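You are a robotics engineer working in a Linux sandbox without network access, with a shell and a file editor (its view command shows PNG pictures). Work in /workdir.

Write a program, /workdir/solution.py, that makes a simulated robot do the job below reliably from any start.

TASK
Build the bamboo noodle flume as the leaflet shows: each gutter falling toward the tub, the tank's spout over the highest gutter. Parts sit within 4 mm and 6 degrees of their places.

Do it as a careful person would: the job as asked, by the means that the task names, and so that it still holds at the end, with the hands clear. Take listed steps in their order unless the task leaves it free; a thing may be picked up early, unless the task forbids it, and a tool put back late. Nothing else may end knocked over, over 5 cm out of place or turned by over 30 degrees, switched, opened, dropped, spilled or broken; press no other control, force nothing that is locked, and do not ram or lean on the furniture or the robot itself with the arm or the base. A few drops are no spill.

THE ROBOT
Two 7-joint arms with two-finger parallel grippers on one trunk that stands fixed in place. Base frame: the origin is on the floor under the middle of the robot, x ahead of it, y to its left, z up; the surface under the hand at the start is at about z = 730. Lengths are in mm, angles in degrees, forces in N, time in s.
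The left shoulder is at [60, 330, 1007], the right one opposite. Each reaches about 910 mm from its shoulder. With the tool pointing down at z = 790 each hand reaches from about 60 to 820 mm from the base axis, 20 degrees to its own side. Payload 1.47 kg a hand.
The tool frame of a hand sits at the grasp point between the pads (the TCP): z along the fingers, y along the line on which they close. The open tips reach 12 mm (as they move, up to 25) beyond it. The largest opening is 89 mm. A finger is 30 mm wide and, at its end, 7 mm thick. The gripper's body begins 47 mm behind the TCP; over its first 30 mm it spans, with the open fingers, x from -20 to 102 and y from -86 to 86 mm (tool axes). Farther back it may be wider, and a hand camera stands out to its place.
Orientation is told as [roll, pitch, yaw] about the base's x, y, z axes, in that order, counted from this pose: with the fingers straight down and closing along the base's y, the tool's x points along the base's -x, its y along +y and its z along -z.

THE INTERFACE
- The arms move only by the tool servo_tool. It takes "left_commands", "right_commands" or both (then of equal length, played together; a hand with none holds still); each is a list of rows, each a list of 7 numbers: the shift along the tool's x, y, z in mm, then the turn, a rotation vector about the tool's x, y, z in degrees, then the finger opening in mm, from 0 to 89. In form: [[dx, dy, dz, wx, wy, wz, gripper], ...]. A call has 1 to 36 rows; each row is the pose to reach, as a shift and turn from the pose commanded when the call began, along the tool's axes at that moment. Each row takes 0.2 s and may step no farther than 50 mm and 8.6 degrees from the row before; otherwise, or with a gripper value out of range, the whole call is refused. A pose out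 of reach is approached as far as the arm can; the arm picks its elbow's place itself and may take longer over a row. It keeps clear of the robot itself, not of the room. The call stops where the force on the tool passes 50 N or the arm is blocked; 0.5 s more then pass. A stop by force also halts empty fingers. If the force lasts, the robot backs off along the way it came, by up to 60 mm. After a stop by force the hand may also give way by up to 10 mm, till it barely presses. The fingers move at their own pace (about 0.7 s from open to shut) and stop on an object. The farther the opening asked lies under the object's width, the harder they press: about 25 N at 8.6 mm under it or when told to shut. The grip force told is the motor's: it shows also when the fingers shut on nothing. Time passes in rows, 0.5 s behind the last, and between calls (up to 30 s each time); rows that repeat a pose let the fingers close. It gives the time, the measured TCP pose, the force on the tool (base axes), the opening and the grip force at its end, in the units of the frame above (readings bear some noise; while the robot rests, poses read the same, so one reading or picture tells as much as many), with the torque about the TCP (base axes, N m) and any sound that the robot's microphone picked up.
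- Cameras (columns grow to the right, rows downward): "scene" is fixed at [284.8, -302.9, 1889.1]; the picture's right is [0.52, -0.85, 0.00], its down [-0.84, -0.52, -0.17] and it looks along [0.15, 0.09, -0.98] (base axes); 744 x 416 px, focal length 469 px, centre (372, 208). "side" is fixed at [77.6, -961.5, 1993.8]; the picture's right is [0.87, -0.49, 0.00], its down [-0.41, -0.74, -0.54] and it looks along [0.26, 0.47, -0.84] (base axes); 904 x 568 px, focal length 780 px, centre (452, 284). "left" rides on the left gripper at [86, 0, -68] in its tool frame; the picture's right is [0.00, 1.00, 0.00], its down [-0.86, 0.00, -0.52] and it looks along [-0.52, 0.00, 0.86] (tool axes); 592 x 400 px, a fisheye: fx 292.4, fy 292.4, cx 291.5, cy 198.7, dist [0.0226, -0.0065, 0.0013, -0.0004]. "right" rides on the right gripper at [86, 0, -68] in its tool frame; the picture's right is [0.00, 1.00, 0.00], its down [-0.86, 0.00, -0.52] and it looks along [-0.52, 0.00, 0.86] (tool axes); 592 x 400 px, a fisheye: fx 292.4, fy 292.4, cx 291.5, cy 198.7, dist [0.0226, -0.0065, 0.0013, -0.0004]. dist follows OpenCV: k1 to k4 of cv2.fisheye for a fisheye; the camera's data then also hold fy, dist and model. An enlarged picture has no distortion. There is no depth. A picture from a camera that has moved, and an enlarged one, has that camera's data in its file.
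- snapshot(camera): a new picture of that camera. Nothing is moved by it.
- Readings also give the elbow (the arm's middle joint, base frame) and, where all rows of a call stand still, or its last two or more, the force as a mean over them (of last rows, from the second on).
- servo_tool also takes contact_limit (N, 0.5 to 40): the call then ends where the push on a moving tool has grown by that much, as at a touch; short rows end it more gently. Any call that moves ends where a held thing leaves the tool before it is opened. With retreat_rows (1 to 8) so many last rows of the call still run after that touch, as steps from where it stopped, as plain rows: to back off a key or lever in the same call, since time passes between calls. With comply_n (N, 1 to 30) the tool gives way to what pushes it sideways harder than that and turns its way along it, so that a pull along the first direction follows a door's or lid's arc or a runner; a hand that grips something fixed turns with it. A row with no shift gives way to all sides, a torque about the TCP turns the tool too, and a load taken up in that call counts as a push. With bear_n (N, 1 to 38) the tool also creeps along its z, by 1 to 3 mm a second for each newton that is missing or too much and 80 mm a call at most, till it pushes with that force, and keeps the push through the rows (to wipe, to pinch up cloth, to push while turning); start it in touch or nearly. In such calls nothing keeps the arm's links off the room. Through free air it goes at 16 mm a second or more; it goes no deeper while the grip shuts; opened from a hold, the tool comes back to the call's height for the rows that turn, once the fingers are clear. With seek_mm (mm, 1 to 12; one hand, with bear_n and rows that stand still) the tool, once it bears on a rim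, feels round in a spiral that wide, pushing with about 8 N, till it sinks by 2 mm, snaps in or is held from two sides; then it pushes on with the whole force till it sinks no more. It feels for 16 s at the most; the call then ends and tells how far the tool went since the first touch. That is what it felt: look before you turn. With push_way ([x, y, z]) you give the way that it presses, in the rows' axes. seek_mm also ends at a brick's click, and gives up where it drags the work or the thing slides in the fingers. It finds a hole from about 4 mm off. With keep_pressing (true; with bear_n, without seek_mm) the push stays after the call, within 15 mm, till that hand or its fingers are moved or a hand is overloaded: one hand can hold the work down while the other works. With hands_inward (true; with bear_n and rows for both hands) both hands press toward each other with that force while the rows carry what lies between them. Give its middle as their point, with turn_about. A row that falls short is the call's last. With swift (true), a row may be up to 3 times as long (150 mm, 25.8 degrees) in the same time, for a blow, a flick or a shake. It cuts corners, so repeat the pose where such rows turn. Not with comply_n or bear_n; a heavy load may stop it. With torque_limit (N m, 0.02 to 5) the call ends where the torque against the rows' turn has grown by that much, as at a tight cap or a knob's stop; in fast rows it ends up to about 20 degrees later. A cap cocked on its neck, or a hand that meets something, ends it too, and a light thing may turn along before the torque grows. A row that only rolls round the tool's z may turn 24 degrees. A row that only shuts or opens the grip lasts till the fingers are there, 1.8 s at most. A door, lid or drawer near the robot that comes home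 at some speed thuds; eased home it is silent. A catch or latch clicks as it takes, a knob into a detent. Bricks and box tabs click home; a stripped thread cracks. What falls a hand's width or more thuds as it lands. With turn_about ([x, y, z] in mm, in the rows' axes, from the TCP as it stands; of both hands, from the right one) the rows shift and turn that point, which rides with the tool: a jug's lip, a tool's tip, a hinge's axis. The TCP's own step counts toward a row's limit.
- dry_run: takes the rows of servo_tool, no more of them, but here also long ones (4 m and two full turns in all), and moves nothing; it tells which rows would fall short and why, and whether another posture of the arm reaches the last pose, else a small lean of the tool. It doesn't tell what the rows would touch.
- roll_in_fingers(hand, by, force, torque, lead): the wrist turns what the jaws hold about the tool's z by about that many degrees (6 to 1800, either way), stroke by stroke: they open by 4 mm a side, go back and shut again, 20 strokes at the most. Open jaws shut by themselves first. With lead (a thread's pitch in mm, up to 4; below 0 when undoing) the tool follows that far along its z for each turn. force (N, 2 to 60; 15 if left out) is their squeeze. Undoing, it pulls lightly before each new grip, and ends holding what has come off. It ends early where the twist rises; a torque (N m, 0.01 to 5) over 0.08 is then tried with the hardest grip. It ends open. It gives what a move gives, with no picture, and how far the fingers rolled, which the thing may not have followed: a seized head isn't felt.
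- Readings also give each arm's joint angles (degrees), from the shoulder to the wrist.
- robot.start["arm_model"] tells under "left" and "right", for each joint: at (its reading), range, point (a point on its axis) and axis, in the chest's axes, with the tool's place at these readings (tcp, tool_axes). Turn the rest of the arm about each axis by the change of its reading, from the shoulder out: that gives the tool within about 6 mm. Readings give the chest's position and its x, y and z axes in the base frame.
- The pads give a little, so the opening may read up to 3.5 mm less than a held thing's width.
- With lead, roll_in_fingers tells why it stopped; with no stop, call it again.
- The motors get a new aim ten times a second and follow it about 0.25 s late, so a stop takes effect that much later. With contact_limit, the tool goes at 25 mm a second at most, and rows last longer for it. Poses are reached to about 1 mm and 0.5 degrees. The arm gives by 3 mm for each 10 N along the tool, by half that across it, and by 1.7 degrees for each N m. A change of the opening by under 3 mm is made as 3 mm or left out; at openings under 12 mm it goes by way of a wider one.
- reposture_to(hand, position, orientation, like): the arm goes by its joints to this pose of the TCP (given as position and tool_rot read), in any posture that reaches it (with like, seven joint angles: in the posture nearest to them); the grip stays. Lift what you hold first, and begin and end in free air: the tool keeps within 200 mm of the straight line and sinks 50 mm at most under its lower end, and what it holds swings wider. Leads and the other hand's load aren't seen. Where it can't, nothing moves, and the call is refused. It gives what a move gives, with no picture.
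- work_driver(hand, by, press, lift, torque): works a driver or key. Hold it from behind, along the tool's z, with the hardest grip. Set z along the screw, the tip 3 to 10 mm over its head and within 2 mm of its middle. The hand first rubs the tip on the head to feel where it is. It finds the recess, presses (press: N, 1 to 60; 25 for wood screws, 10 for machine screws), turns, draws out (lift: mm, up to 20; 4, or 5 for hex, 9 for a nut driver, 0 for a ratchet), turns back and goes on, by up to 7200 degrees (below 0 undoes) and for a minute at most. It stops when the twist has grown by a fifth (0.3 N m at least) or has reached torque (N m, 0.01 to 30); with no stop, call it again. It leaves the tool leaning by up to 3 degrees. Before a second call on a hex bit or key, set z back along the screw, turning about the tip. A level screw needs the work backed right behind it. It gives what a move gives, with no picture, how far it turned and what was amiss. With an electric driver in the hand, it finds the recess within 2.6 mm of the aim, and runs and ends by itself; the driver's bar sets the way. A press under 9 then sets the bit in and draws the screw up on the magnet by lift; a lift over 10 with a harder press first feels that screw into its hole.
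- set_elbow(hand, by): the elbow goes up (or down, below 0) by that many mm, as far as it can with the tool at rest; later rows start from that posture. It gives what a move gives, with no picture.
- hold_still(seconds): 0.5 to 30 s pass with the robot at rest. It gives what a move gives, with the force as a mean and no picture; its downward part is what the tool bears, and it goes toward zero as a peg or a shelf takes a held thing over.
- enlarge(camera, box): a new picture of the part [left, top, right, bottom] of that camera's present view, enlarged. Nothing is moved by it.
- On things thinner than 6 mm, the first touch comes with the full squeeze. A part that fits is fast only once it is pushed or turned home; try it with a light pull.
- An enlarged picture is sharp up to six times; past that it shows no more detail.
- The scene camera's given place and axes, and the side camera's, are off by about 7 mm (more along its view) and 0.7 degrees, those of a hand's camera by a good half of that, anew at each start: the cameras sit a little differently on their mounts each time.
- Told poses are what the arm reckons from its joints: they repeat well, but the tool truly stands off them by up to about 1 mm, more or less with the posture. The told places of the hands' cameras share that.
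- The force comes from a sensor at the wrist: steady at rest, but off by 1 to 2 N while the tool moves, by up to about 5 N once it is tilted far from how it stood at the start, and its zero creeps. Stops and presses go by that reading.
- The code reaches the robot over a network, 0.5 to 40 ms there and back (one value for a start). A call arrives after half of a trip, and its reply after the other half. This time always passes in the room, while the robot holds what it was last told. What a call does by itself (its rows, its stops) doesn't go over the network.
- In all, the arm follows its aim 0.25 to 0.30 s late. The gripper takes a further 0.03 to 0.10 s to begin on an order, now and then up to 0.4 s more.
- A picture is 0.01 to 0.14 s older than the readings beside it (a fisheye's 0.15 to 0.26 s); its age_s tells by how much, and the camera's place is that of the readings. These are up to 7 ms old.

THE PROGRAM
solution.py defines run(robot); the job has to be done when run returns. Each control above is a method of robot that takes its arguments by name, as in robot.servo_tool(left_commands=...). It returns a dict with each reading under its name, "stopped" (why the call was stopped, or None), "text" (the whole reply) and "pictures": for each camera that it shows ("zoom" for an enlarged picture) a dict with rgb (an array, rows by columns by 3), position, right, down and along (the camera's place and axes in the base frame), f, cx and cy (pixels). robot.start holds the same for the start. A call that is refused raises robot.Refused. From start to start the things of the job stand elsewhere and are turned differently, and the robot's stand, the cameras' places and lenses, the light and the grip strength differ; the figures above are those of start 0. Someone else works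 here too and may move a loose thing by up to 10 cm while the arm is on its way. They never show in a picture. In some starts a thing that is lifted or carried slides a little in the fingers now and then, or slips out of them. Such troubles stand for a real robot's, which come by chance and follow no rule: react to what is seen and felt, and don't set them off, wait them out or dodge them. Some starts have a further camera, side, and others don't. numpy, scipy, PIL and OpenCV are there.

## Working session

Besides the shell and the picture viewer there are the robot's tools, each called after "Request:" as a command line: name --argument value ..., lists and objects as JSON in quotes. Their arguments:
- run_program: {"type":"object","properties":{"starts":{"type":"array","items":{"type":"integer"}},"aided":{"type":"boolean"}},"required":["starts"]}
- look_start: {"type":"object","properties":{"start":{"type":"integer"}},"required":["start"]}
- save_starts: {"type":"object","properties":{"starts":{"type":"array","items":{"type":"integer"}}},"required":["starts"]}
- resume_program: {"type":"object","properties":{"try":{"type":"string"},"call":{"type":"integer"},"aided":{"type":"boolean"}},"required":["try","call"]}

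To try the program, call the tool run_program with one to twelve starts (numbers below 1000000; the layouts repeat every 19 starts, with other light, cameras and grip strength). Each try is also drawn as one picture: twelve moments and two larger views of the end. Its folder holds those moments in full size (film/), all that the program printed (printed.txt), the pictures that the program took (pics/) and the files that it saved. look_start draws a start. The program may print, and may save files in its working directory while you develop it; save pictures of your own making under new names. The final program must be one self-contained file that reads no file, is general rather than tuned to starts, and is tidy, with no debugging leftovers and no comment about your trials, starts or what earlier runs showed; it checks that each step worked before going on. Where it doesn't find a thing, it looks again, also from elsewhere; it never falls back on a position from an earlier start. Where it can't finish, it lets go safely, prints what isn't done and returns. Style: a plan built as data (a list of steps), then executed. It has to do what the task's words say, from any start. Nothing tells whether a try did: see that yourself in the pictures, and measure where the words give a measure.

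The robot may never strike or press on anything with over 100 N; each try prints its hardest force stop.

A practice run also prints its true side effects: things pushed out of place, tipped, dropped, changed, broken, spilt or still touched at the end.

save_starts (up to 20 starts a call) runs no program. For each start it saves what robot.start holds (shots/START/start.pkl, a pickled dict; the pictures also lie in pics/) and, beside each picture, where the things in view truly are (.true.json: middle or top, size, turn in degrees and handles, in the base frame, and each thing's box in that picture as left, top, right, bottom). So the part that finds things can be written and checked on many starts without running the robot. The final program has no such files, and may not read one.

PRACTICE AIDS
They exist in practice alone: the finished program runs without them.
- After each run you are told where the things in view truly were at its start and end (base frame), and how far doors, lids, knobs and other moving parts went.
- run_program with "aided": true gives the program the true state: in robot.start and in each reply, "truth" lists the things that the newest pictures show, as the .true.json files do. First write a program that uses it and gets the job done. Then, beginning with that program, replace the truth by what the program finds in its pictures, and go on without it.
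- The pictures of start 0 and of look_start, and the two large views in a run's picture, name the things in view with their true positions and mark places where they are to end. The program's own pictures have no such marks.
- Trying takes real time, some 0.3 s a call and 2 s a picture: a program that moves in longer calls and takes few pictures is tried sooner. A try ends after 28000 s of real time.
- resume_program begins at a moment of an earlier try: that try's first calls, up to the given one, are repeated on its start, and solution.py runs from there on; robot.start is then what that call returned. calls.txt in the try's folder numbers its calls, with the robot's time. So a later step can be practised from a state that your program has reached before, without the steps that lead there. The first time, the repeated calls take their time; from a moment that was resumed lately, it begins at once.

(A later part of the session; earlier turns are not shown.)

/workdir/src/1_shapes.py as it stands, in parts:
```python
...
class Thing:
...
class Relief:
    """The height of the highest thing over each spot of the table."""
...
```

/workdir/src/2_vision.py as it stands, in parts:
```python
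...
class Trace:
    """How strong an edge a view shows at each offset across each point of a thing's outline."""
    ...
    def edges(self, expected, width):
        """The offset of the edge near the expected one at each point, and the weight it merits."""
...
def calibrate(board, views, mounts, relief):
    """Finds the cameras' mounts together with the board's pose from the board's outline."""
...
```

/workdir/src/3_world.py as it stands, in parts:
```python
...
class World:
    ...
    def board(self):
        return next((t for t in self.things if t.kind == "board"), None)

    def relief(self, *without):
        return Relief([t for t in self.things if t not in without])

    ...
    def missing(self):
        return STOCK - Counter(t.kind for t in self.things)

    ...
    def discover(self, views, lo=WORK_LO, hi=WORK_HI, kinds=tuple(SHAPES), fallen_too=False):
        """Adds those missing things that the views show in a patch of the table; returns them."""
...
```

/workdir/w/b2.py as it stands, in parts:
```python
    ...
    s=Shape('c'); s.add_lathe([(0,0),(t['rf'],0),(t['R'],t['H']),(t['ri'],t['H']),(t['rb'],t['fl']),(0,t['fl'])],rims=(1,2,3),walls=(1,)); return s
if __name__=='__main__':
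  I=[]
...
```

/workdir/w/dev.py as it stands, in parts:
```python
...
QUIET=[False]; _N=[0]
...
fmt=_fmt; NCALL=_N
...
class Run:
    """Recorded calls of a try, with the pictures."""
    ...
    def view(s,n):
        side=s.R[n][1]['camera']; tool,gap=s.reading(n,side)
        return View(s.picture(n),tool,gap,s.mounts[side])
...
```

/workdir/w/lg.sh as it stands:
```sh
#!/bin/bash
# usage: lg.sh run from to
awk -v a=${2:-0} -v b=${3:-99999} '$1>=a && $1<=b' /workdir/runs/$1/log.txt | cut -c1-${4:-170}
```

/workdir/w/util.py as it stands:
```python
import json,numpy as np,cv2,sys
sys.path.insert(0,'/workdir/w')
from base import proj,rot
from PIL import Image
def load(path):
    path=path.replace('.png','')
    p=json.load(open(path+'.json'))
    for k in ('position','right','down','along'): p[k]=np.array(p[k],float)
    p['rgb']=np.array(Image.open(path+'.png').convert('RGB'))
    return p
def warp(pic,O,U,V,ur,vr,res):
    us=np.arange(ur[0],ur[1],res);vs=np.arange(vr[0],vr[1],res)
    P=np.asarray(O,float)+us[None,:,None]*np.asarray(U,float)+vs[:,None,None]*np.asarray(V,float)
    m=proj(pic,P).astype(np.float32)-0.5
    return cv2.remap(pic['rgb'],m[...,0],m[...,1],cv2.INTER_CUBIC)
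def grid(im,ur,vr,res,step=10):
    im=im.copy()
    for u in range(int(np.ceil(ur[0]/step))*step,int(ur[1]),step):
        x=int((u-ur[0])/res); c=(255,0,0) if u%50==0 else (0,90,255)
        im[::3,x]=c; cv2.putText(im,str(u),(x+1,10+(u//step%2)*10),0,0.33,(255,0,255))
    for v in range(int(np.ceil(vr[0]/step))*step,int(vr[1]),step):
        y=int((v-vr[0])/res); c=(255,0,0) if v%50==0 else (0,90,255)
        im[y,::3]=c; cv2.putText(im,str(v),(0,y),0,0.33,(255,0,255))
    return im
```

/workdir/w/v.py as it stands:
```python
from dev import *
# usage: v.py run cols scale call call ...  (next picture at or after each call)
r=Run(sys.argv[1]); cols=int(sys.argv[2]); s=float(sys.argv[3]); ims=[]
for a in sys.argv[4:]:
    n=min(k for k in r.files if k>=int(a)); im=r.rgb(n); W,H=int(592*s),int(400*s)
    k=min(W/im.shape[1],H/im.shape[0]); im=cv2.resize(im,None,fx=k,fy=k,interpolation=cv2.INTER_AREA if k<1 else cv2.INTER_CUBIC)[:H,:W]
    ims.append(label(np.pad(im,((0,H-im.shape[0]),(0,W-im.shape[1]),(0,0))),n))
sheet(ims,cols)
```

```bash
cd /workdir && python3 w/odd.py 014_start11 "guess|scrutiny XX" | cut -c1-160 | head -110
```

```text
== 014_start11
  88 DROP tub <tub [634.8 -497.0 801.3] y16.4 t1>
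  88 SLIP <tub [634.8 -497.0 801.3] y16.4 t1> (606,-541,845 h-31 l1 r15)
 100 TROUBLE tub the tub was dropped on purpose
 380 DROP short post <short post [612.2 -175.5 838.4] y35.3 t0>
 380 SLIP <short post [612.2 -175.5 838.4] y35.3 t0> (611,-178,886 h60 l20 r-0)
 392 found <short post [661.2 -150.3 741.3] y45.9 t72> 1.11
 400 scrutiny <short post [660.6 -149.6 743.1] y47.8 t74> 0.99
 400 TROUBLE post 2 the short post was dropped on purpose
 441 plan post 1 right 20.82 False (695,-160,771 h164 l-1 r0) (408,126,770 h-58 l-1 r-12)
 475 plan post 1 right 18.92 True (398,130,761 h-56 l38 r0) (574,-347,785 h42 l-52 r0)
 481 absent <short post [424.7 90.9 743.3] y-146.3 t90> 0.03
 492 found <short post [391.7 136.7 742.7] y-133.9 t90> 1.10
 499 scrutiny <short post [392.5 136.4 744.9] y-134.2 t90> 0.99
 499 TROUBLE post 1 the short post wasn't where it had been
 505 plan post 1 right 13.00 True (357,171,759 h-44 l60 r0) (555,-345,786 h114 l-30 r0)
 507   robot: right hand out of reach, approached as far as the arm can: row 15 (row 15: the arm would meet the other arm; short by 2.0 mm and 3.0 degrees)
 507 TROUBLE post 1 the right arm can't reach its goal
 518 plan post 1 right 16.98 True (357,171,759 h-44 l60 r0) (555,-345,786 h114 l-30 r-0)
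 520   robot: right hand out of reach, approached as far as the arm can: row 15 (row 15: the arm would meet the other arm; short by 3.0 mm and 3.0 degrees)
 520 TROUBLE post 1 the right arm can't reach its goal
 531 plan post 1 right 20.64 True (358,169,762 h-44 l38 r-0) (574,-347,785 h42 l-52 r0)
 547 ASIDE the short post sits badly in the fingers
 550 TROUBLE post 1 the short post sits badly in the fingers
 562 plan post 1 right 21.93 True (359,171,759 h-44 l60 r0) (555,-345,786 h114 l-30 r0)
 564   robot: right hand out of reach, approached as far as the arm can: row 15 (row 15: the arm would meet the other arm; short by 3.0 mm and 3.0 degrees)
 564 TROUBLE post 1 the right arm can't reach its goal
 575 plan post 1 right 26.03 True (359,171,759 h-44 l60 r0) (555,-345,786 h114 l-30 r0)
 577   robot: right hand out of reach, approached as far as the arm can: row 15 (row 15: the arm would meet the other arm; short by 2.0 mm and 3.0 degrees)
 577 TROUBLE post 1 the right arm can't reach its goal
 588 plan post 1 right 27.32 True (360,170,762 h-44 l38 r-0) (574,-347,785 h42 l-52 r0)
 601 ASIDE the short post sits badly in the fingers
 604 TROUBLE post 1 the short post sits badly in the fingers
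 616 plan post 1 right 31.31 True (362,172,762 h-45 l38 r0) (574,-347,785 h42 l-52 r0)
 629 ASIDE the short post sits badly in the fingers
 632 TROUBLE post 1 the short post sits badly in the fingers
 644 plan post 1 right 32.20 True (359,172,759 h-45 l60 r0) (555,-345,786 h114 l-30 r0)
 646   robot: right hand out of reach, approached as far as the arm can: row 15 (row 15: the arm would meet the other arm; short by 3.0 mm and 3.0 degrees)
 646 TROUBLE post 1 the right arm can't reach its goal
 671 DROP gutter <gutter [495.5 -129.1 856.8] y-85.9 t0>
 671 SLIP <gutter [495.5 -129.1 856.8] y-85.9 t0> (494,-130,891 h94 l0 r-1)
 682 found <gutter [465.7 -109.9 750.0] y-85.9 t0> 1.29
 682 TROUBLE middle gutter the gutter was dropped on purpose
 735 DROP gutter <gutter [446.7 -217.0 864.7] y-172.8 t0>
 735 SLIP <gutter [446.7 -217.0 864.7] y-172.8 t0> (447,-217,902 h7 l-15 r-0)
 746 found <gutter [423.4 -254.2 751.9] y169.8 t3> 1.11
 753 scrutiny <gutter [423.5 -253.6 753.1] y169.9 t3> 0.97
 753 TROUBLE highest gutter the gutter was dropped on purpose
 844 DROP lid <lid [452.7 183.6 869.1] y-4.2 t0>
 844 SLIP <lid [452.7 183.6 869.1] y-4.2 t0> (453,184,908 h-16 l-0 r0)
 856 found <lid [435.5 170.4 730.0] y0.0 t0> 1.26
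 856 TROUBLE lid the lid was dropped on purpose
 992 verify middle gutter 0.95 [4.4 -4.9 -7.7] [-8.1 -0.1 0.8]
1028 plan post 1 right 10.47 False (359,171,760 h-45 l52 r0) (359,72,779 h48 l-38 r0)
1030   robot: right hand out of reach, approached as far as the arm can: row 19 (row 19: the arm would meet the other arm; short by 6.0 mm and 8.0 degrees)
1030 TROUBLE post 1 the right arm can't reach its goal
1031   robot: right hand out of reach, approached as far as the arm can: row 1
1035 UNFOLD right [-175.0 50.0 138.0 128.0 -36.0 85.0 34.0]
1043 plan post 1 right 12.49 False (360,170,762 h135 l-38 r-0) (449,204,778 h-12 l52 r0)
1096 DROP short post <short post [561.5 -359.1 781.4] y-125.9 t0>
1096 SLIP <short post [561.5 -359.1 781.4] y-125.9 t0> (562,-359,826 h-90 l0 r-0)
1108 found <short post [558.2 -356.9 762.9] y-152.5 t89> 1.17
1115 scrutiny <short post [558.7 -357.3 764.8] y-151.8 t90> 0.99
1115 TROUBLE post 1 the short post was dropped on purpose
1121 plan post 1 right 27.39 False (541,-326,778 h119 l0 r0) (326,3,758 h119 l0 r0)
1152 confirm <short post [337.7 -31.0 743.7] y-150.7 t90> 1.00 [-6.4 -3.2 -0.3]
1152 plan post 1 right 12.44 False (314,10,762 h120 l-38 r-0) (449,204,778 h-12 l52 r0)
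1248 lowered gutter 18.22 [0.2 0.3] (0, 0)
1250 load gutter 0.99 foot [5.5 -0.6 1.7] rot [-0.2 9.3 -0.0] 43.50
1259 load gutter 0.99 foot [5.1 -0.0 2.3] rot [-0.2 8.0 -0.0] 43.50
1264 load gutter 0.96 foot [6.4 -0.0 3.2] rot [0.1 9.9 0.0] 43.50
1265 board 0.00 [0.0 -0.0 -0.0]
1265 board 0.00 [-16.0 -16.0 -0.0]
1265 board 0.61 [-38.5 -88.8 -2.4]
1270 load gutter 0.65 foot [-10.7 0.6 8.7] rot [2.9 -15.5 -1.3] 43.50
1271 lowered gutter 25.99 [-0.8 -11.5] (0, 0)
1273 load gutter 0.65 foot [-0.9 -0.3 2.0] rot [0.5 1.3 0.1] 43.50
1276 load gutter 0.61 foot [-0.6 -0.2 1.0] rot [-0.8 0.2 1.5] 43.50
1277 board 0.00 [0.0 -0.0 -0.0]
1277 board 0.00 [-16.0 -16.0 -0.0]
1277 board 0.97 [-57.9 104.2 -2.3]
1278 ASIDE the right hand met something on its way
1284 load gutter 0.72 foot [12.2 -1.3 0.1] rot [-4.4 18.4 -0.7] 43.50
1291 load gutter 0.89 foot [3.9 -0.1 -3.7] rot [-0.2 3.3 1.5] 43.50
1299 lowered gutter 4.50 [-0.9 0.5] (0, 0)
1306 lowered gutter 2.54 [-0.3 0.3] (0, 0)
1310 TROUBLE lowest gutter the right hand met something on its way
1333 DROP gutter <gutter [401.9 -92.0 862.5] y-87.7 t1>
1333 SLIP <gutter [401.9 -92.0 862.5] y-87.7 t1> (403,-89,900 h-88 l15 r0)
1344 found <gutter [357.9 -70.4 744.7] y-101.9 t80> 0.91
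1351 scrutiny <gutter [356.7 -70.3 741.5] y-101.7 t76> 0.89
1351 TROUBLE lowest gutter the gutter was dropped on purpose
1361 plan lowest gutter right 8.98 True (315,-57,780 h79 l-16 r-55) (528,-211,842 h93 l-15 r21)
1381 board 0.30 [0.2 -0.9 0.2]
1381 board 0.53 [-17.5 2.1 -0.4]
1383 lowered gutter -4.03 [0.1 -0.3] (0, 0)
1389 board 0.27 [0.4 0.0 0.5]
1389 board 0.44 [-18.3 -7.8 0.6]
1389 board 0.53 [-18.9 80.4 3.3]
1390 verify lowest gutter 0.99 [4.9 -4.5 -11.2] [-5.5 -4.7 0.4]
1396 board 0.27 [4.7 2.1 -0.5]
1396 board 0.30 [5.9 -9.7 1.5]
1396 board 0.39 [51.6 -88.0 0.2]
1397 verify lowest gutter 0.96 [3.6 -7.6 -16.4] [-7.8 -4.1 0.3]
1400 board 0.28 [-4.4 0.2 -0.0]
1400 board 0.34 [-14.0 -6.5 1.4]
1400 board 0.47 [61.3 -35.7 -0.6]
1401 verify lowest gutter 1.00 [-0.2 -1.6 -7.3] [0.6 -3.9 -0.0]
1404 board 0.21 [2.3 -0.1 -1.8]
1404 board 0.28 [9.8 6.2 -1.8]
```

```bash
cd /workdir && python3 w/odd.py 014_start14 "guess|scrutiny XX|TROUBLE.*purpose|SLIP" | cut -c1-160 | head -80; python3 w/odd.py 014_start16 "guess|scrutiny XX|TROUBLE.*purpose|SLIP" | cut -c1-160 | head -60; python3 w/odd.py 014_start13 "guess|scrutiny XX|TROUBLE.*purpose|SLIP" | cut -c1-160 | head -60
```

```text
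== 014_start14
  84 load tub 0.89 foot [-2.4 -1.9 -2.0] rot [0.8 -1.7 -0.3] 7.90
  85 DROP tub <tub [664.4 -375.2 800.5] y58.1 t0>
 108 absent <tub [672.2 -459.4 729.4] y0.0 t0> 0.12
 119 found <tub [758.0 -488.2 730.0] y0.0 t0> 0.97
 119 TROUBLE tub the tub wasn't where it had been
 160 confirm <basket [622.8 -531.3 729.1] y0.0 t0> 0.17 [0.0 -1.9 -0.9]
 169 found <basket [611.8 -549.1 730.0] y0.0 t0> 0.90
 169 TROUBLE basket the basket wasn't where it had been
 189 DROP basket <basket [608.0 -335.5 811.5] y17.8 t0>
 201 found <basket [611.7 -366.2 774.5] y136.7 t42> 0.89
 208 scrutiny <basket [608.9 -365.7 776.6] y136.6 t42> 0.64
 208 scrutiny <basket [608.5 -365.7 776.5] y136.5 t42> 0.64
 226 load basket 0.83 foot [-2.0 -1.6 -2.9] rot [0.7 -1.7 -0.2] 6.10
 230 load basket 0.98 foot [2.3 -3.2 1.4] rot [-0.3 1.3 0.2] 6.10
 268 DROP tank post <tank post [612.3 180.0 782.3] y17.4 t0>
 279 found <tank post [625.6 183.0 764.0] y-84.9 t90> 1.15
 286 scrutiny <tank post [625.4 183.1 764.3] y-85.0 t90> 0.99
 292 plan post 7 left 18.58 True (483,161,778 h5 l38 r36) (620,195,881 h66 l-52 r0)
 379 DROP long post <long post [560.3 -44.6 801.4] y11.3 t0>
 390 found <long post [524.8 -92.0 750.0] y0.0 t0> 1.13
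 444 load medium post 0.55 foot [-2.2 -1.5 -1.9] rot [0.7 0.4 0.0] 27.70
 450 load medium post 0.67 foot [6.0 -2.3 1.7] rot [1.0 3.1 0.0] 27.70
 451 board 0.99 [2.8 2.3 -0.2]
 454 load medium post 0.91 foot [-5.8 -1.4 -0.4] rot [-0.8 -3.1 0.0] 27.70
 493   robot: heard: thud
 493 DROP medium post <medium post [613.3 -112.4 800.1] y-18.5 t1>
 505 found <medium post [620.5 -90.4 764.7] y-116.8 t90> 1.17
 512 scrutiny <medium post [620.5 -90.2 764.8] y-117.1 t90> 0.99
 522 plan post 3 right 10.78 True (551,-53,782 h-27 l38 r-0) (620,-129,817 h-66 l-52 r0)
 541 board 0.96 [-5.9 -1.4 1.5]
 579 load short post 0.71 foot [-1.4 -3.7 -1.1] rot [-1.1 0.1 0.0] 27.70
 580 DROP short post <short post [536.2 -72.3 817.3] y-10.1 t1>
 593 found <short post [621.0 127.2 750.0] y0.0 t0> 1.19
 604 TROUBLE post 2 the short post wasn't where it had been
 624 load short post 0.71 foot [6.7 -2.0 -3.2] rot [1.5 11.3 0.2] 28.10
 631 load short post 0.85 foot [-6.9 -2.6 4.6] rot [-1.2 -11.0 0.1] 28.10
 645 TROUBLE post 1 no hand can bring the short post to its place
 656 found <short post [504.9 -29.8 767.4] y-88.2 t88> 0.94
 663 scrutiny <short post [505.6 -29.3 765.8] y-85.5 t89> 0.59
 663 scrutiny <short post [505.6 -29.3 765.8] y-85.4 t89> 0.60
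 667   robot: right hand out of reach, approached as far as the arm can: row 1
 667 UNFOLD right [-174.0 50.0 138.0 128.0 -37.0 85.0 34.0]
 675 plan post 1 left 15.74 False (456,-37,782 h-175 l-29 r-0) (456,-285,776 h-120 l60 r-0)
 722 TROUBLE post 1 the short post wasn't where it had been
 832 board 0.96 [7.9 -0.0 0.2]
 871 DROP gutter <gutter [578.5 -160.9 859.5] y-90.5 t1>
 882 found <gutter [530.6 -115.3 766.2] y-84.7 t74> 0.71
 889 scrutiny <gutter [526.0 -114.3 762.3] y-84.9 t75> 0.54
 889 scrutiny <gutter [526.0 -114.2 762.3] y-84.9 t75> 0.53
 896 found <gutter [530.1 -115.1 763.9] y-85.6 t76> 0.89
 903 scrutiny <gutter [531.9 -112.0 764.7] y-85.9 t73> 0.55
 903 scrutiny <gutter [531.8 -112.1 764.3] y-85.9 t73> 0.54
 907   robot: right hand out of reach, approached as far as the arm can: row 1
 907 UNFOLD right [-174.0 50.0 138.0 128.0 -37.0 85.0 34.0]
1003 DROP gutter <gutter [497.6 -193.1 811.2] y-89.8 t0>
1015 found <gutter [454.9 -236.3 744.0] y-84.8 t16> 1.10
1015 found <gutter [528.4 -115.8 763.7] y-85.6 t76> 1.06
1028 scrutiny <gutter [458.1 -235.1 743.1] y-84.7 t16> 0.56
1028 scrutiny <gutter [458.1 -235.0 743.1] y-84.7 t16> 0.55
1036 scrutiny <gutter [526.0 -114.7 761.9] y-85.0 t75> 0.55
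1043 found <gutter [454.9 -236.3 743.6] y-84.7 t16> 1.08
1043 found <gutter [528.6 -116.0 763.8] y-85.6 t75> 1.01
1050 scrutiny <gutter [457.1 -230.3 744.6] y94.4 t23> 0.56
1050 scrutiny <gutter [457.4 -230.0 745.0] y94.4 t23> 0.55
1058 scrutiny <gutter [525.6 -115.6 761.1] y-85.3 t74> 0.56
1058 scrutiny <gutter [525.5 -115.7 761.0] y-85.4 t74> 0.57
1094 found <gutter [460.3 -245.5 750.0] y-83.9 t0> 0.80
1102 confirm <gutter [459.0 -239.9 750.3] y-83.2 t0> 0.61 [-1.3 5.6 0.3]
1108 confirm <gutter [457.2 -238.4 750.1] y-86.3 t0> 0.60 [-1.7 1.5 -0.2]
1114 load gutter 0.99 foot [-2.2 -4.1 -7.1] rot [-5.4 -14.5 -3.3] 43.60
1120 board 0.84 [-4.1 -4.3 -0.4]
1133 TROUBLE highest gutter no gutter is to be seen
1205 found <gutter [1025.9 -677.2 755.3] y-89.1 t100> 0.64
1213   robot: right hand out of reach, approached as far as the arm can: row 14 (row 14: joint 1 at its end (1 is at the shoulder); short by 5.0 mm and 5.0 degr
1214   robot: right hand out of reach, approached as far as the arm can: row 1
1214 elbow right 95.80 95.73 [-175.0 -77.0 96.0 68.0 126.0 82.0 -85.0] [-175.0 -77.0 96.0 68.0 126.0 82.0 -85.0] [0.0 0.0 0.0]
1217 real 2013.05 cpu 284.92
   elbows 18
== 014_start16
  89 DROP tub <tub [650.0 -568.1 802.5] y1.5 t2>
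 159 DROP basket <basket [559.8 -460.5 805.6] y11.5 t0>
 171 found <basket [537.3 -513.3 730.0] y0.0 t0> 1.29
 228 DROP tank post <tank post [594.7 111.5 800.0] y15.9 t0>
 239 found <tank post [551.7 79.4 750.0] y0.0 t0> 1.08
 327 DROP long post <long post [522.6 -151.8 799.8] y-20.8 t0>
 338 found <long post [484.5 -229.6 745.7] y0.6 t91> 1.14
 344 scrutiny <long post [484.4 -230.3 743.9] y-0.5 t90> 1.00
 344 scrutiny <long post [484.3 -230.3 743.9] y-0.5 t90> 1.00
 344 TROUBLE post 5 no hand can bring the long post to its place
 354 found <long post [484.7 -229.8 745.6] y0.7 t91> 1.16
 361 scrutiny <long post [484.3 -230.3 744.1] y-0.4 t90> 1.00
 361 TROUBLE post 5 no hand can bring the long post to its place
 452 DROP short post <short post [640.8 -256.9 800.7] y20.0 t0>
 464 found <short post [696.6 -303.6 743.8] y52.2 t90> 1.11
 471 scrutiny <short post [696.2 -303.4 744.5] y50.5 t90> 0.92
 471 scrutiny <short post [696.1 -303.5 744.6] y50.7 t90> 0.89
 512 plan post 1 right 30.56 False (725,-326,758 h141 l-0 r0) (464,-543,758 h51 l-0 r0)
 528 load short post 1.00 foot [0.1 0.4 -4.7] rot [-0.4 -2.5 0.0] 27.50
 546 plan post 1 right 10.18 True (455,-553,759 h51 l60 r0) (615,-296,786 h66 l-30 r-0)
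 585 confirm <gutter [348.0 -160.4 729.3] y-95.0 t0> 0.15 [-1.2 -2.5 -0.7]
 597 found <gutter [375.2 -172.2 730.0] y-87.3 t0> 1.26
 597 TROUBLE lowest gutter the gutter wasn't where it had been
 650   robot: heard: thud
 650 DROP gutter <gutter [610.6 -128.6 864.8] y-89.9 t0>
 661 found <gutter [552.9 -138.0 750.0] y-91.6 t0> 1.28
 730   robot: heard: thud
 730 DROP tank <tank [628.3 192.3 922.6] y-74.3 t0>
 741 found <tank [633.9 207.6 730.0] y-71.7 t0> 1.23
 800 DROP lid <lid [610.5 125.1 997.4] y-6.2 t0>
 817 found <lid [599.7 130.3 966.9] y-50.4 t21> 1.08
 823 scrutiny <lid [599.4 130.2 967.2] y-50.3 t21> 0.94
 823 scrutiny <lid [599.4 130.2 967.2] y-50.3 t21> 0.93
 826   robot: right hand out of reach, approached as far as the arm can: row 1
 826 elbow right 107.06 60.97 [-158.0 62.0 135.0 126.0 -47.0 97.0 44.0] [-173.0 51.0 138.0 128.0 -37.0 86.0 35.0] [0.4 0.5 -0.2]
 826 UNFOLD right [-173.0 51.0 138.0 128.0 -37.0 86.0 35.0]
 885 DROP cup <cup [518.3 224.8 861.5] y0.1 t0>
 897 found <cup [503.3 265.5 750.0] y-166.9 t84> 1.04
 908 scrutiny <cup [504.0 265.1 752.5] y-166.6 t84> 0.92
 953   robot: right hand out of reach, approached as far as the arm can: row 1
 953 UNFOLD right [-173.0 50.0 138.0 127.0 -37.0 86.0 34.0]
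1031 board 0.84 [0.3 1.3 -1.1]
1041 TROUBLE post 5 no hand can bring the long post to its place
1051 found <long post [484.6 -230.1 744.3] y0.1 t90> 1.17
1058 scrutiny <long post [484.2 -230.2 744.0] y-0.5 t90> 1.00
1058 TROUBLE post 5 no hand can bring the long post to its place
1074 verify lowest gutter 0.99 [-0.6 1.2 3.1] [2.1 0.0 -0.3]
1106 real 1778.79 cpu 176.01
   elbows 8
== 014_start13
  87 DROP tub <tub [715.3 -473.2 783.6] y54.4 t1>
 106 scrutiny <tub [713.4 -484.7 747.5] y-159.6 t5> 1.00
 275 DROP long post <long post [585.1 -339.2 827.5] y-4.5 t0>
 286 found <long post [564.3 -378.1 737.0] y0.0 t0> 1.11
 525 DROP gutter <gutter [504.1 -226.2 800.7] y-100.7 t1>
 537 found <gutter [472.2 -228.8 730.0] y-93.3 t0> 1.26
 638 DROP tank <tank [599.0 109.1 800.0] y-144.8 t0>
 650 found <tank [557.7 131.0 730.0] y-164.1 t0> 1.21
 705 DROP lid <lid [712.7 41.0 997.5] y-65.8 t0>
 720 found <lid [694.5 58.6 966.1] y-87.4 t0> 1.08
 727 scrutiny <lid [694.8 58.7 965.8] y-87.4 t0> 0.93
 788 DROP cup <cup [606.7 -88.1 799.4] y-18.6 t1>
 841 found <cup [527.9 315.3 753.0] y-145.2 t84> 0.97
 852 scrutiny <cup [530.2 314.9 752.3] y-144.4 t85> 0.98
 852 scrutiny <cup [530.3 314.9 752.3] y-144.4 t85> 0.98
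 874 DROP cup <cup [646.1 -142.6 781.8] y-5.8 t0>
 886 found <cup [647.2 -142.6 743.0] y0.0 t0> 0.95
 891 verify first cup 1.00 [0.6 5.3 3.7] [11.1 0.1 -0.0]
 896 verify first cup 0.79 [3.5 1.4 -6.9] [4.0 -1.8 0.1]
 903 verify first cup 0.98 [0.5 5.6 3.7] [10.6 0.2 0.1]
 907   robot: right hand out of reach, approached as far as the arm can: row 1
 907 elbow right 118.95 63.06 [-155.0 65.0 135.0 125.0 -50.0 99.0 46.0] [-172.0 51.0 137.0 127.0 -38.0 86.0 35.0] [-0.6 0.4 0.0]
 907 UNFOLD right [-172.0 51.0 137.0 127.0 -38.0 86.0 35.0]
 955 plan second cup left 8.15 True (476,351,780 h148 l-39 r47) (648,-258,808 h-18 l40 r-6)
1006 verify lowest gutter 0.97 [3.6 -4.7 -8.1] [-7.8 0.1 0.5]
1014 verify middle gutter 0.98 [2.3 -3.1 -3.4] [-2.8 0.5 -0.4]
1043 real 1666.63 cpu 154.55
   elbows 11
```

```bash
cd /workdir && w/lg.sh 014_start11 1170 1300 150; cd w; OMP_NUM_THREADS=1 python3 v.py 014_start11 4 0.65 1215 1240 1244 1250 1255 1259 1264 1265 1270 1277 1284 1291
```

```text
1171   robot: 5.04 times; it has an f, cx and cy of its own
1171 load short post 0.98 foot [-0.1 2.0 1.6] rot [0.4 -1.0 -0.0] 27.50
1173   robot: stopped in row 6 (right hand): the force on the tool changed by as much as was asked; the commanded pose now lies on the row's line, as 
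1173 lowered short post 1.88 [0.4 0.5] (0, 0)
1175   robot: 4.86 times; it has an f, cx and cy of its own
1175 load short post 0.99 foot [0.2 -0.4 -0.2] rot [-0.0 0.3 0.0] 27.50
1184   robot: 5.74 times; it has an f, cx and cy of its own
1184 confirm <short post [468.0 198.5 730.3] y24.0 t0> 1.00 [0.9 -1.4 0.3]
1184 plan post 1 right 3.62 True (468,199,775 h48 l-0 r0) (560,-359,782 h-90 l-0 r0)
1191   robot: 5.00 times; it has an f, cx and cy of its own
1191 confirm <short post [467.9 198.5 730.5] y24.0 t0> 0.93 [-0.1 -0.0 0.2]
1197 gap 27.50 [-0.0 0.2 -0.1]
1200   robot: 2.71 times; it has an f, cx and cy of its own
1200 load short post 0.91 foot [0.0 -0.2 -0.3] rot [0.1 -0.1 0.0] 27.50
1206   robot: 2.75 times; it has an f, cx and cy of its own
1206 load short post 0.96 foot [-1.1 0.3 0.4] rot [-0.3 -0.0 -0.0] 27.50
1207 board 1.00 [0.1 0.4 0.3]
1209   robot: stopped in row 13 (right hand): the force on the tool changed by as much as was asked; the commanded pose now lies on the row's line, as
1209 lowered short post 0.89 [0.4 0.6] (0, 0)
1211   robot: 2.73 times; it has an f, cx and cy of its own
1211 load short post 1.00 foot [-0.3 -0.2 -0.2] rot [0.1 -0.1 0.0] 27.50
1215 board 0.98 [-0.1 -0.6 0.1]
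1216   robot: 4.73 times; it has an f, cx and cy of its own
1216 verify post 1 0.97 [-1.3 0.5 0.3] [0.0 -0.2 -0.0]
1224   robot: 2.21 times; it has an f, cx and cy of its own
1224 confirm <gutter [340.3 -219.9 730.0] y-90.9 t0> 1.00 [0.3 -0.3 -0.0]
1224 plan lowest gutter right 3.44 True (340,-220,775 h89 l-0 r0) (560,-319,835 h90 l-0 r0)
1231   robot: 1.78 times; it has an f, cx and cy of its own
1231 confirm <gutter [340.3 -219.6 730.5] y-90.9 t0> 1.00 [0.0 0.3 0.5]
1235 gap 43.50 [-0.2 -0.2 0.0]
1238   robot: 1.41 times; it has an f, cx and cy of its own
1238 load gutter 1.00 foot [-0.9 -0.2 -0.9] rot [1.1 -1.6 -0.1] 43.50
1243   robot: 1.43 times; it has an f, cx and cy of its own
1243 load gutter 1.00 foot [0.1 -0.9 0.3] rot [-1.8 0.1 0.1] 43.50
1244 board 1.00 [0.2 0.0 0.2]
1248   robot: stopped in row 4 (right hand): the force on the tool changed by as much as was asked; the commanded pose now lies on the row's line, as 
1248 lowered gutter 18.22 [0.2 0.3] (0, 0)
1250   robot: 1.45 times; it has an f, cx and cy of its own
1250 load gutter 0.99 foot [5.5 -0.6 1.7] rot [-0.2 9.3 -0.0] 43.50
1253   robot: 1.47 times; it has an f, cx and cy of its own
1253 load gutter 0.99 foot [-0.2 -0.1 -0.1] rot [-0.2 0.0 0.0] 43.50
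1254 board 1.00 [0.3 0.0 -0.1]
1259   robot: 1.43 times; it has an f, cx and cy of its own
1259 load gutter 0.99 foot [5.1 -0.0 2.3] rot [-0.2 8.0 -0.0] 43.50
1260 board 0.94 [-0.1 -0.0 0.0]
1264   robot: 1.42 times; it has an f, cx and cy of its own
1264 load gutter 0.96 foot [6.4 -0.0 3.2] rot [0.1 9.9 0.0] 43.50
1265 board 0.00 [0.0 -0.0 -0.0]
1265 board 0.00 [-16.0 -16.0 -0.0]
1265 board 0.61 [-38.5 -88.8 -2.4]
1270   robot: 1.23 times; it has an f, cx and cy of its own
1270 load gutter 0.65 foot [-10.7 0.6 8.7] rot [2.9 -15.5 -1.3] 43.50
1271   robot: stopped in row 3 (right hand): the force on the tool changed by as much as was asked; the commanded pose now lies on the row's line, as 
1271 lowered gutter 25.99 [-0.8 -11.5] (0, 0)
1273   robot: 1.32 times; it has an f, cx and cy of its own
1273 load gutter 0.65 foot [-0.9 -0.3 2.0] rot [0.5 1.3 0.1] 43.50
1276   robot: 1.35 times; it has an f, cx and cy of its own
1276 load gutter 0.61 foot [-0.6 -0.2 1.0] rot [-0.8 0.2 1.5] 43.50
1277 board 0.00 [0.0 -0.0 -0.0]
1277 board 0.00 [-16.0 -16.0 -0.0]
1277 board 0.97 [-57.9 104.2 -2.3]
1278   robot: stopped in row 11 (right hand): the force on the tool changed by as much as was asked; the commanded pose now lies on the row's line, as
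1278 ASIDE the right hand met something on its way
1284   robot: 1.43 times; it has an f, cx and cy of its own
1284 load gutter 0.72 foot [12.2 -1.3 0.1] rot [-4.4 18.4 -0.7] 43.50
1285   robot: stopped in row 20 (right hand): the force on the tool changed by as much as was asked; the commanded pose now lies on the row's line, as
1291   robot: 1.17 times; it has an f, cx and cy of its own
1291 load gutter 0.89 foot [3.9 -0.1 -3.7] rot [-0.2 3.3 1.5] 43.50
1294   robot: 1.09 times; it has an f, cx and cy of its own
1294 load gutter 0.88 foot [-0.2 -0.1 0.1] rot [-0.3 0.2 1.3] 43.50
1299   robot: stopped in row 4 (right hand): the force on the tool changed by as much as was asked; the commanded pose now lies on the row's line, as 
1299 lowered gutter 4.50 [-0.9 0.5] (0, 0)
```

View /workdir/w/m1.png

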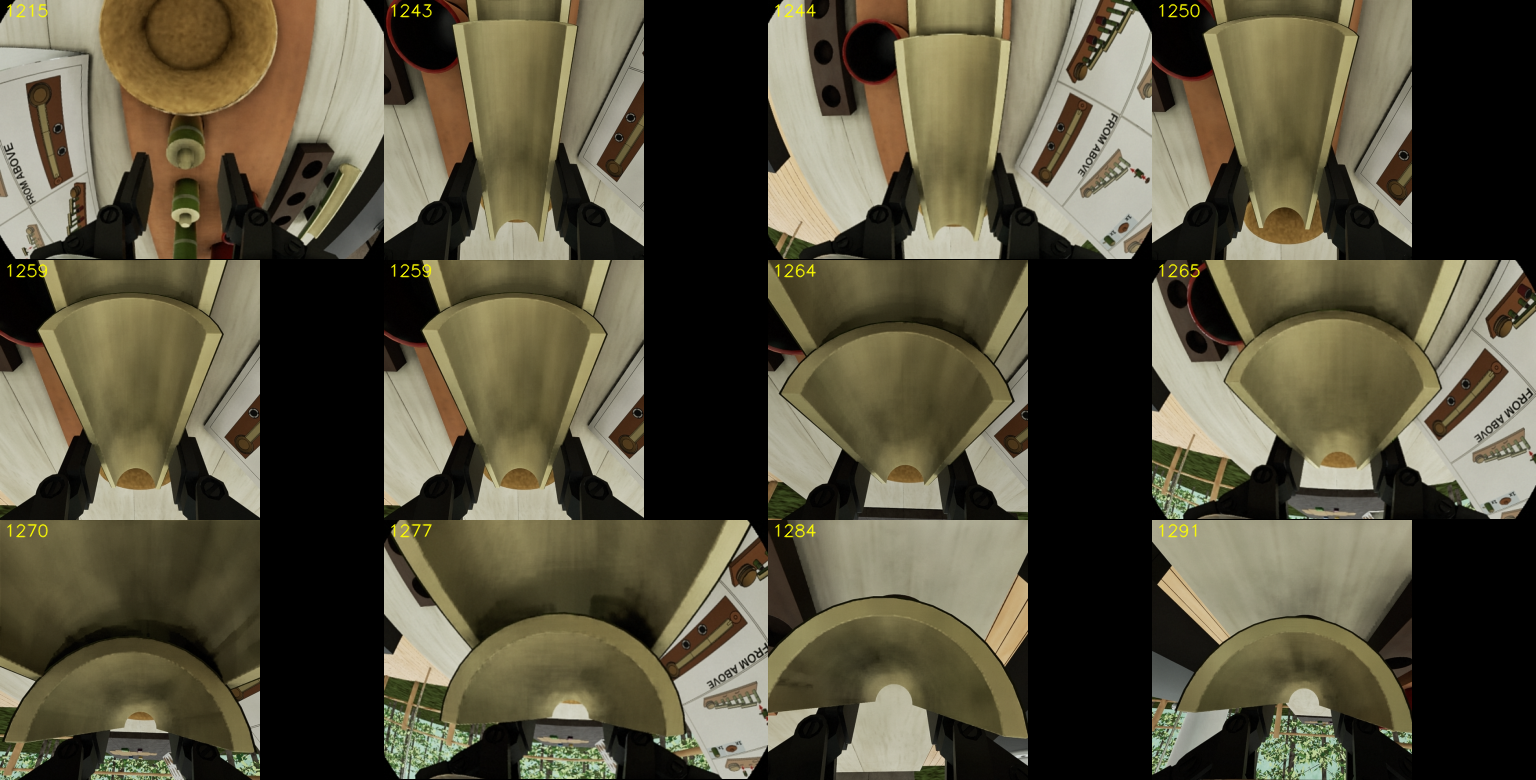

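```bash
cd /workdir && grep -H " mounts " runs/01[234]*/log.txt | sed 's/runs.//; s/.log.txt//' | cut -c1-170; for r in runs/01[34]*; do python3 - $r <<'E'
import sys,re,numpy as np
L=[l for l in open(sys.argv[1]+'/log.txt') if ' board ' in l and l.split()[1]=='board' and float(l.split()[2])>0.75]
A=np.array([re.findall(r'\[([^\]]*)\]',l)[0].split() for l in L],float); q=[float(l.split()[2]) for l in L]
print(sys.argv[1],len(A),'rms',np.sqrt((A**2).mean(0)).round(1),'meanz',A[:,2].mean().round(1),'q',np.round(np.percentile(q,[10,50]),2))
E
done
```

```text
012_start0:  64 mounts [-0.2 -3.8 0.9 -0.4 -0.0 -0.2] [0.3 -0.7 3.2 -0.1 -0.0 -0.1] <board [537.1 -249.8 730.0] y-89.9 t0>
012_start12:  64 mounts [0.0 -0.5 9.8 0.1 -0.2 0.1] [1.3 -2.2 1.3 -0.2 0.0 -0.3] <board [684.6 -118.8 730.0] y88.5 t0>
012_start15:  65 mounts [5.5 -2.0 0.3 -0.0 -0.2 0.0] [-0.7 -2.9 -1.8 -0.7 -0.2 -0.2] <board [637.2 -299.9 730.0] y-89.9 t0>
012_start2:  64 mounts [3.6 0.8 -2.0 -0.4 -0.1 0.4] [2.6 -4.4 7.8 -0.3 0.0 -0.4] <board [637.6 -199.8 730.0] y-90.0 t0>
012_start3:  65 mounts [3.7 -4.7 -16.8 0.1 -0.2 -0.1] [-0.4 2.5 -2.3 -0.2 -0.3 0.0] <board [538.8 -316.3 730.0] y-90.2 t0>
012_start9:  64 mounts [0.3 -2.4 5.7 0.4 -0.1 0.1] [4.0 -2.3 0.9 -0.6 -0.2 -0.4] <board [522.0 -223.9 730.0] y-89.5 t0>
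013_start1:  64 mounts [-0.5 0.4 -4.7 0.3 0.2 -0.3] [-0.1 1.4 1.0 -0.1 0.2 0.2] <board [636.7 -200.1 730.0] y-90.1 t0>
013_start4:  64 mounts [-2.6 2.9 -1.7 0.2 -0.4 0.2] [2.3 -2.0 -2.3 0.2 0.2 -0.1] <board [686.9 -150.5 730.0] y-90.1 t0>
013_start5:  64 mounts [-0.4 1.7 -1.1 0.1 0.1 0.3] [-0.4 3.5 4.2 0.2 0.2 -0.1] <board [537.1 -250.4 730.0] y-89.9 t0>
013_start6:  64 mounts [0.2 -1.5 1.0 -0.3 0.2 0.2] [0.9 1.4 -0.0 -0.1 -0.5 0.0] <board [636.7 -149.6 730.0] y-89.9 t0>
013_start7:  65 mounts [-3.1 -2.2 5.4 -0.3 -0.1 0.0] [-0.8 -0.3 5.5 0.2 -0.2 -0.1] <board [637.0 -299.5 730.0] y-90.0 t0>
013_start8:  64 mounts [-0.3 -3.1 2.0 0.1 0.2 0.4] [-2.2 1.3 -0.7 -0.3 0.1 -0.2] <board [587.0 -150.1 730.0] y-90.1 t0>
014_start10:  65 mounts [-1.6 -1.7 7.1 0.3 0.3 -0.0] [-0.8 0.4 2.7 -0.1 -0.4 -0.2] <board [528.9 -311.3 730.0] y-89.5 t0>
014_start11:  64 mounts [-1.5 0.4 4.9 0.1 -0.4 -0.2] [2.3 1.0 3.4 0.2 -0.0 -0.6] <board [537.0 -199.9 730.0] y-89.9 t0>
014_start13:  64 mounts [-1.8 -0.1 -3.7 -0.5 -0.3 0.0] [1.7 1.6 -5.3 0.4 -0.2 0.2] <board [690.8 -233.1 730.0] y-89.7 t0>
014_start14:  64 mounts [-2.0 -2.7 -2.9 -0.5 0.2 -0.6] [2.8 -2.4 -12.2 0.4 -0.4 -0.0] <board [587.4 -95.9 730.0] y-90.4 t0>
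014_start16:  64 mounts [1.4 -2.2 -2.5 -0.4 -0.1 0.1] [-1.8 -5.4 -3.5 0.0 0.1 0.1] <board [587.2 -150.6 730.0] y-90.1 t0>
014_start17:  64 mounts [0.8 7.7 2.4 0.1 -0.1 0.0] [1.4 -0.9 -10.7 0.3 0.2 0.6] <board [528.6 -240.0 730.0] y-89.3 t0>
runs/013_start1 42 rms [0.5 0.3 0.3] meanz 0.1 q [0.97 0.99]
runs/013_start4 40 rms [0.6 0.7 0.5] meanz -0.1 q [0.98 1.  ]
runs/013_start5 42 rms [0.5 0.4 0.3] meanz 0.1 q [0.97 1.  ]
runs/013_start6 41 rms [0.4 0.4 0.4] meanz 0.2 q [0.98 1.  ]
runs/013_start7 53 rms [0.3 0.5 0.4] meanz -0.1 q [0.98 1.  ]
runs/013_start8 51 rms [0.3 0.4 0.3] meanz -0.2 q [0.99 1.  ]
runs/014_start10 40 rms [0.4 0.5 0.6] meanz 0.1 q [0.95 0.99]
runs/014_start11 45 rms [14.5 21.8  0.4] meanz 0.1 q [0.94 1.  ]
runs/014_start13 44 rms [0.5 0.5 0.5] meanz 0.2 q [0.97 1.  ]
runs/014_start14 29 rms [2.1 1.  0.7] meanz 0.3 q [0.88 0.98]
runs/014_start16 45 rms [0.5 0.7 0.4] meanz 0.0 q [0.97 0.99]
runs/014_start17 23 rms [1.4 1.  0.8] meanz 0.4 q [0.94 0.99]
```

```bash
cd /workdir && cat > w/t16.py <<'E'
from dev import *
QUIET[0]=True
def survey_views(r):
    r.mounts={'left':np.zeros(6),'right':np.zeros(6)}
    n0=int([l for l in r.log if ' mounts ' in l][0].split()[0])
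    V=[r.view(n) for n in sorted(r.files) if n<=n0]
    return V,[r.mounts['left'],r.mounts['right']]
def report(w,V,M):
    out=[]
    for v in V:
        t=Thing('board',w.board.pose); rel=w.relief(w.board); tr=Trace(v,t,rel,4)
        if len(tr.points)<80: out.append('   -   '); continue
        off,wt=tr.edges(0.0,0.7); on=wt*(np.abs(off)<0.3+2.5*tr.sigma)
        out.append(f"{'lr'[v.mount is M[1]]}{np.average(on,weights=1/tr.sigma):.2f}")
    print('  ',' '.join(out))
if __name__=='__main__':
  for name in sys.argv[1:]:
    r=Run(name); V,M=survey_views(r); w=World()
    w.discover(V[:10],kinds=('board','leaflet')); print(name,fmt(w.board))
    calibrate(w.board,V,M,Relief([])); print('  ',fmt(M[0]),fmt(M[1]),fmt(w.board)); report(w,V,M)
    w.discover(V[:10]+V[13::4])
    for i in range(3):
        calibrate(w.board,V,M,w.relief(w.board)); print('  ',fmt(M[0]),fmt(M[1]),fmt(w.board),dict(w.missing())); report(w,V,M)
E
cd w; (OMP_NUM_THREADS=1 python3 t16.py 014_start14 > /tmp/a & OMP_NUM_THREADS=1 python3 t16.py 014_start17 014_start13 >/tmp/b; wait; cat /tmp/a /tmp/b)
```

```text
014_start14 <board [586.6 -97.0 730.0] y-91.2 t0>
   [-2.0 -2.7 -2.9 -0.5 0.2 -0.6] [2.8 -2.4 -12.2 0.4 -0.4 -0.0] <board [587.3 -95.9 730.0] y-90.4 t0>
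   l1.00 l1.00 l0.99 l1.00    -       -    r1.00 r1.00 r1.00 r0.96 r0.23 r1.00 r0.22 r1.00 l1.00 l1.00 l0.99 l1.00
   [-2.0 -2.7 -2.9 -0.5 0.2 -0.6] [2.8 -2.4 -12.2 0.4 -0.4 -0.0] <board [587.4 -95.9 730.0] y-90.4 t0> {}
   l1.00 l1.00 l0.99 l1.00    -       -    r1.00 r1.00 r1.00 r0.96 r0.23 r1.00 r0.23 r1.00 l1.00 l1.00 l0.99 l1.00
   [-2.0 -2.7 -2.9 -0.5 0.2 -0.6] [2.8 -2.4 -12.2 0.4 -0.4 -0.0] <board [587.4 -95.9 730.0] y-90.4 t0> {}
   l1.00 l1.00 l0.99 l1.00    -       -    r1.00 r1.00 r1.00 r0.96 r0.23 r1.00 r0.23 r1.00 l1.00 l1.00 l0.99 l1.00
   [-2.0 -2.7 -2.9 -0.5 0.2 -0.6] [2.8 -2.4 -12.2 0.4 -0.4 -0.0] <board [587.4 -95.9 730.0] y-90.4 t0> {}
   l1.00 l1.00 l0.99 l1.00    -       -    r1.00 r1.00 r1.00 r0.96 r0.23 r1.00 r0.23 r1.00 l1.00 l1.00 l0.99 l1.00
014_start17 <board [524.8 -240.3 730.0] y-88.4 t0>
   [0.8 7.7 2.4 0.1 -0.1 0.0] [1.4 -0.9 -10.7 0.3 0.2 0.6] <board [528.6 -240.0 730.0] y-89.3 t0>
   l1.00 l1.00 l0.89 l0.89 r0.84 r0.99 r0.99 r0.95 r1.00 r0.97 r0.97 r1.00 r0.98 r0.99 l0.23 l0.99 l0.63 l0.99
   [0.8 7.7 2.4 0.1 -0.1 0.0] [1.4 -0.9 -10.7 0.3 0.2 0.6] <board [528.6 -240.0 730.0] y-89.3 t0> {}
   l1.00 l1.00 l0.89 l0.91 r0.82 r0.99 r0.99 r0.95 r1.00 r0.97 r0.97 r1.00 r0.98 r1.00 l0.23 l0.99 l0.63 l0.99
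   [0.8 7.7 2.4 0.1 -0.1 0.0] [1.4 -0.9 -10.7 0.3 0.2 0.6] <board [528.6 -240.0 730.0] y-89.3 t0> {}
   l1.00 l1.00 l0.89 l0.90 r0.82 r0.99 r0.99 r0.95 r1.00 r0.97 r0.97 r1.00 r0.98 r1.00 l0.23 l0.99 l0.63 l0.99
   [0.8 7.7 2.4 0.1 -0.1 0.0] [1.4 -0.9 -10.7 0.3 0.2 0.6] <board [528.6 -240.0 730.0] y-89.3 t0> {}
   l1.00 l1.00 l0.89 l0.90 r0.82 r0.99 r0.99 r0.95 r1.00 r0.97 r0.97 r1.00 r0.98 r1.00 l0.23 l0.99 l0.63 l0.99
014_start13 <board [690.0 -235.5 730.0] y-90.2 t0>
   [-1.8 -0.1 -3.7 -0.5 -0.3 0.0] [1.7 1.6 -5.3 0.4 -0.2 0.2] <board [690.8 -233.1 730.0] y-89.7 t0>
      -    l0.88 l1.00 l1.00    -    r1.00 r1.00 r1.00 r0.95 r0.95 r1.00 r1.00 r0.99 r1.00 l1.00 l1.00 l1.00 l1.00
   [-1.8 -0.1 -3.7 -0.5 -0.3 0.0] [1.7 1.6 -5.3 0.4 -0.2 0.2] <board [690.8 -233.1 730.0] y-89.7 t0> {}
      -    l1.00 l1.00 l1.00    -    r1.00 r1.00 r1.00 r1.00 r1.00 r1.00 r1.00 r0.99 r1.00 l1.00 l1.00 l1.00 l1.00
   [-1.8 -0.1 -3.7 -0.5 -0.3 0.0] [1.7 1.6 -5.3 0.4 -0.2 0.2] <board [690.8 -233.1 730.0] y-89.7 t0> {}
      -    l1.00 l1.00 l1.00    -    r1.00 r1.00 r1.00 r1.00 r1.00 r1.00 r1.00 r0.99 r1.00 l1.00 l1.00 l1.00 l1.00
   [-1.8 -0.1 -3.7 -0.5 -0.3 0.0] [1.7 1.6 -5.3 0.4 -0.2 0.2] <board [690.8 -233.1 730.0] y-89.7 t0> {}
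      -    l1.00 l1.00 l1.00    -    r1.00 r1.00 r1.00 r1.00 r1.00 r1.00 r1.00 r0.99 r1.00 l1.00 l1.00 l1.00 l1.00
```

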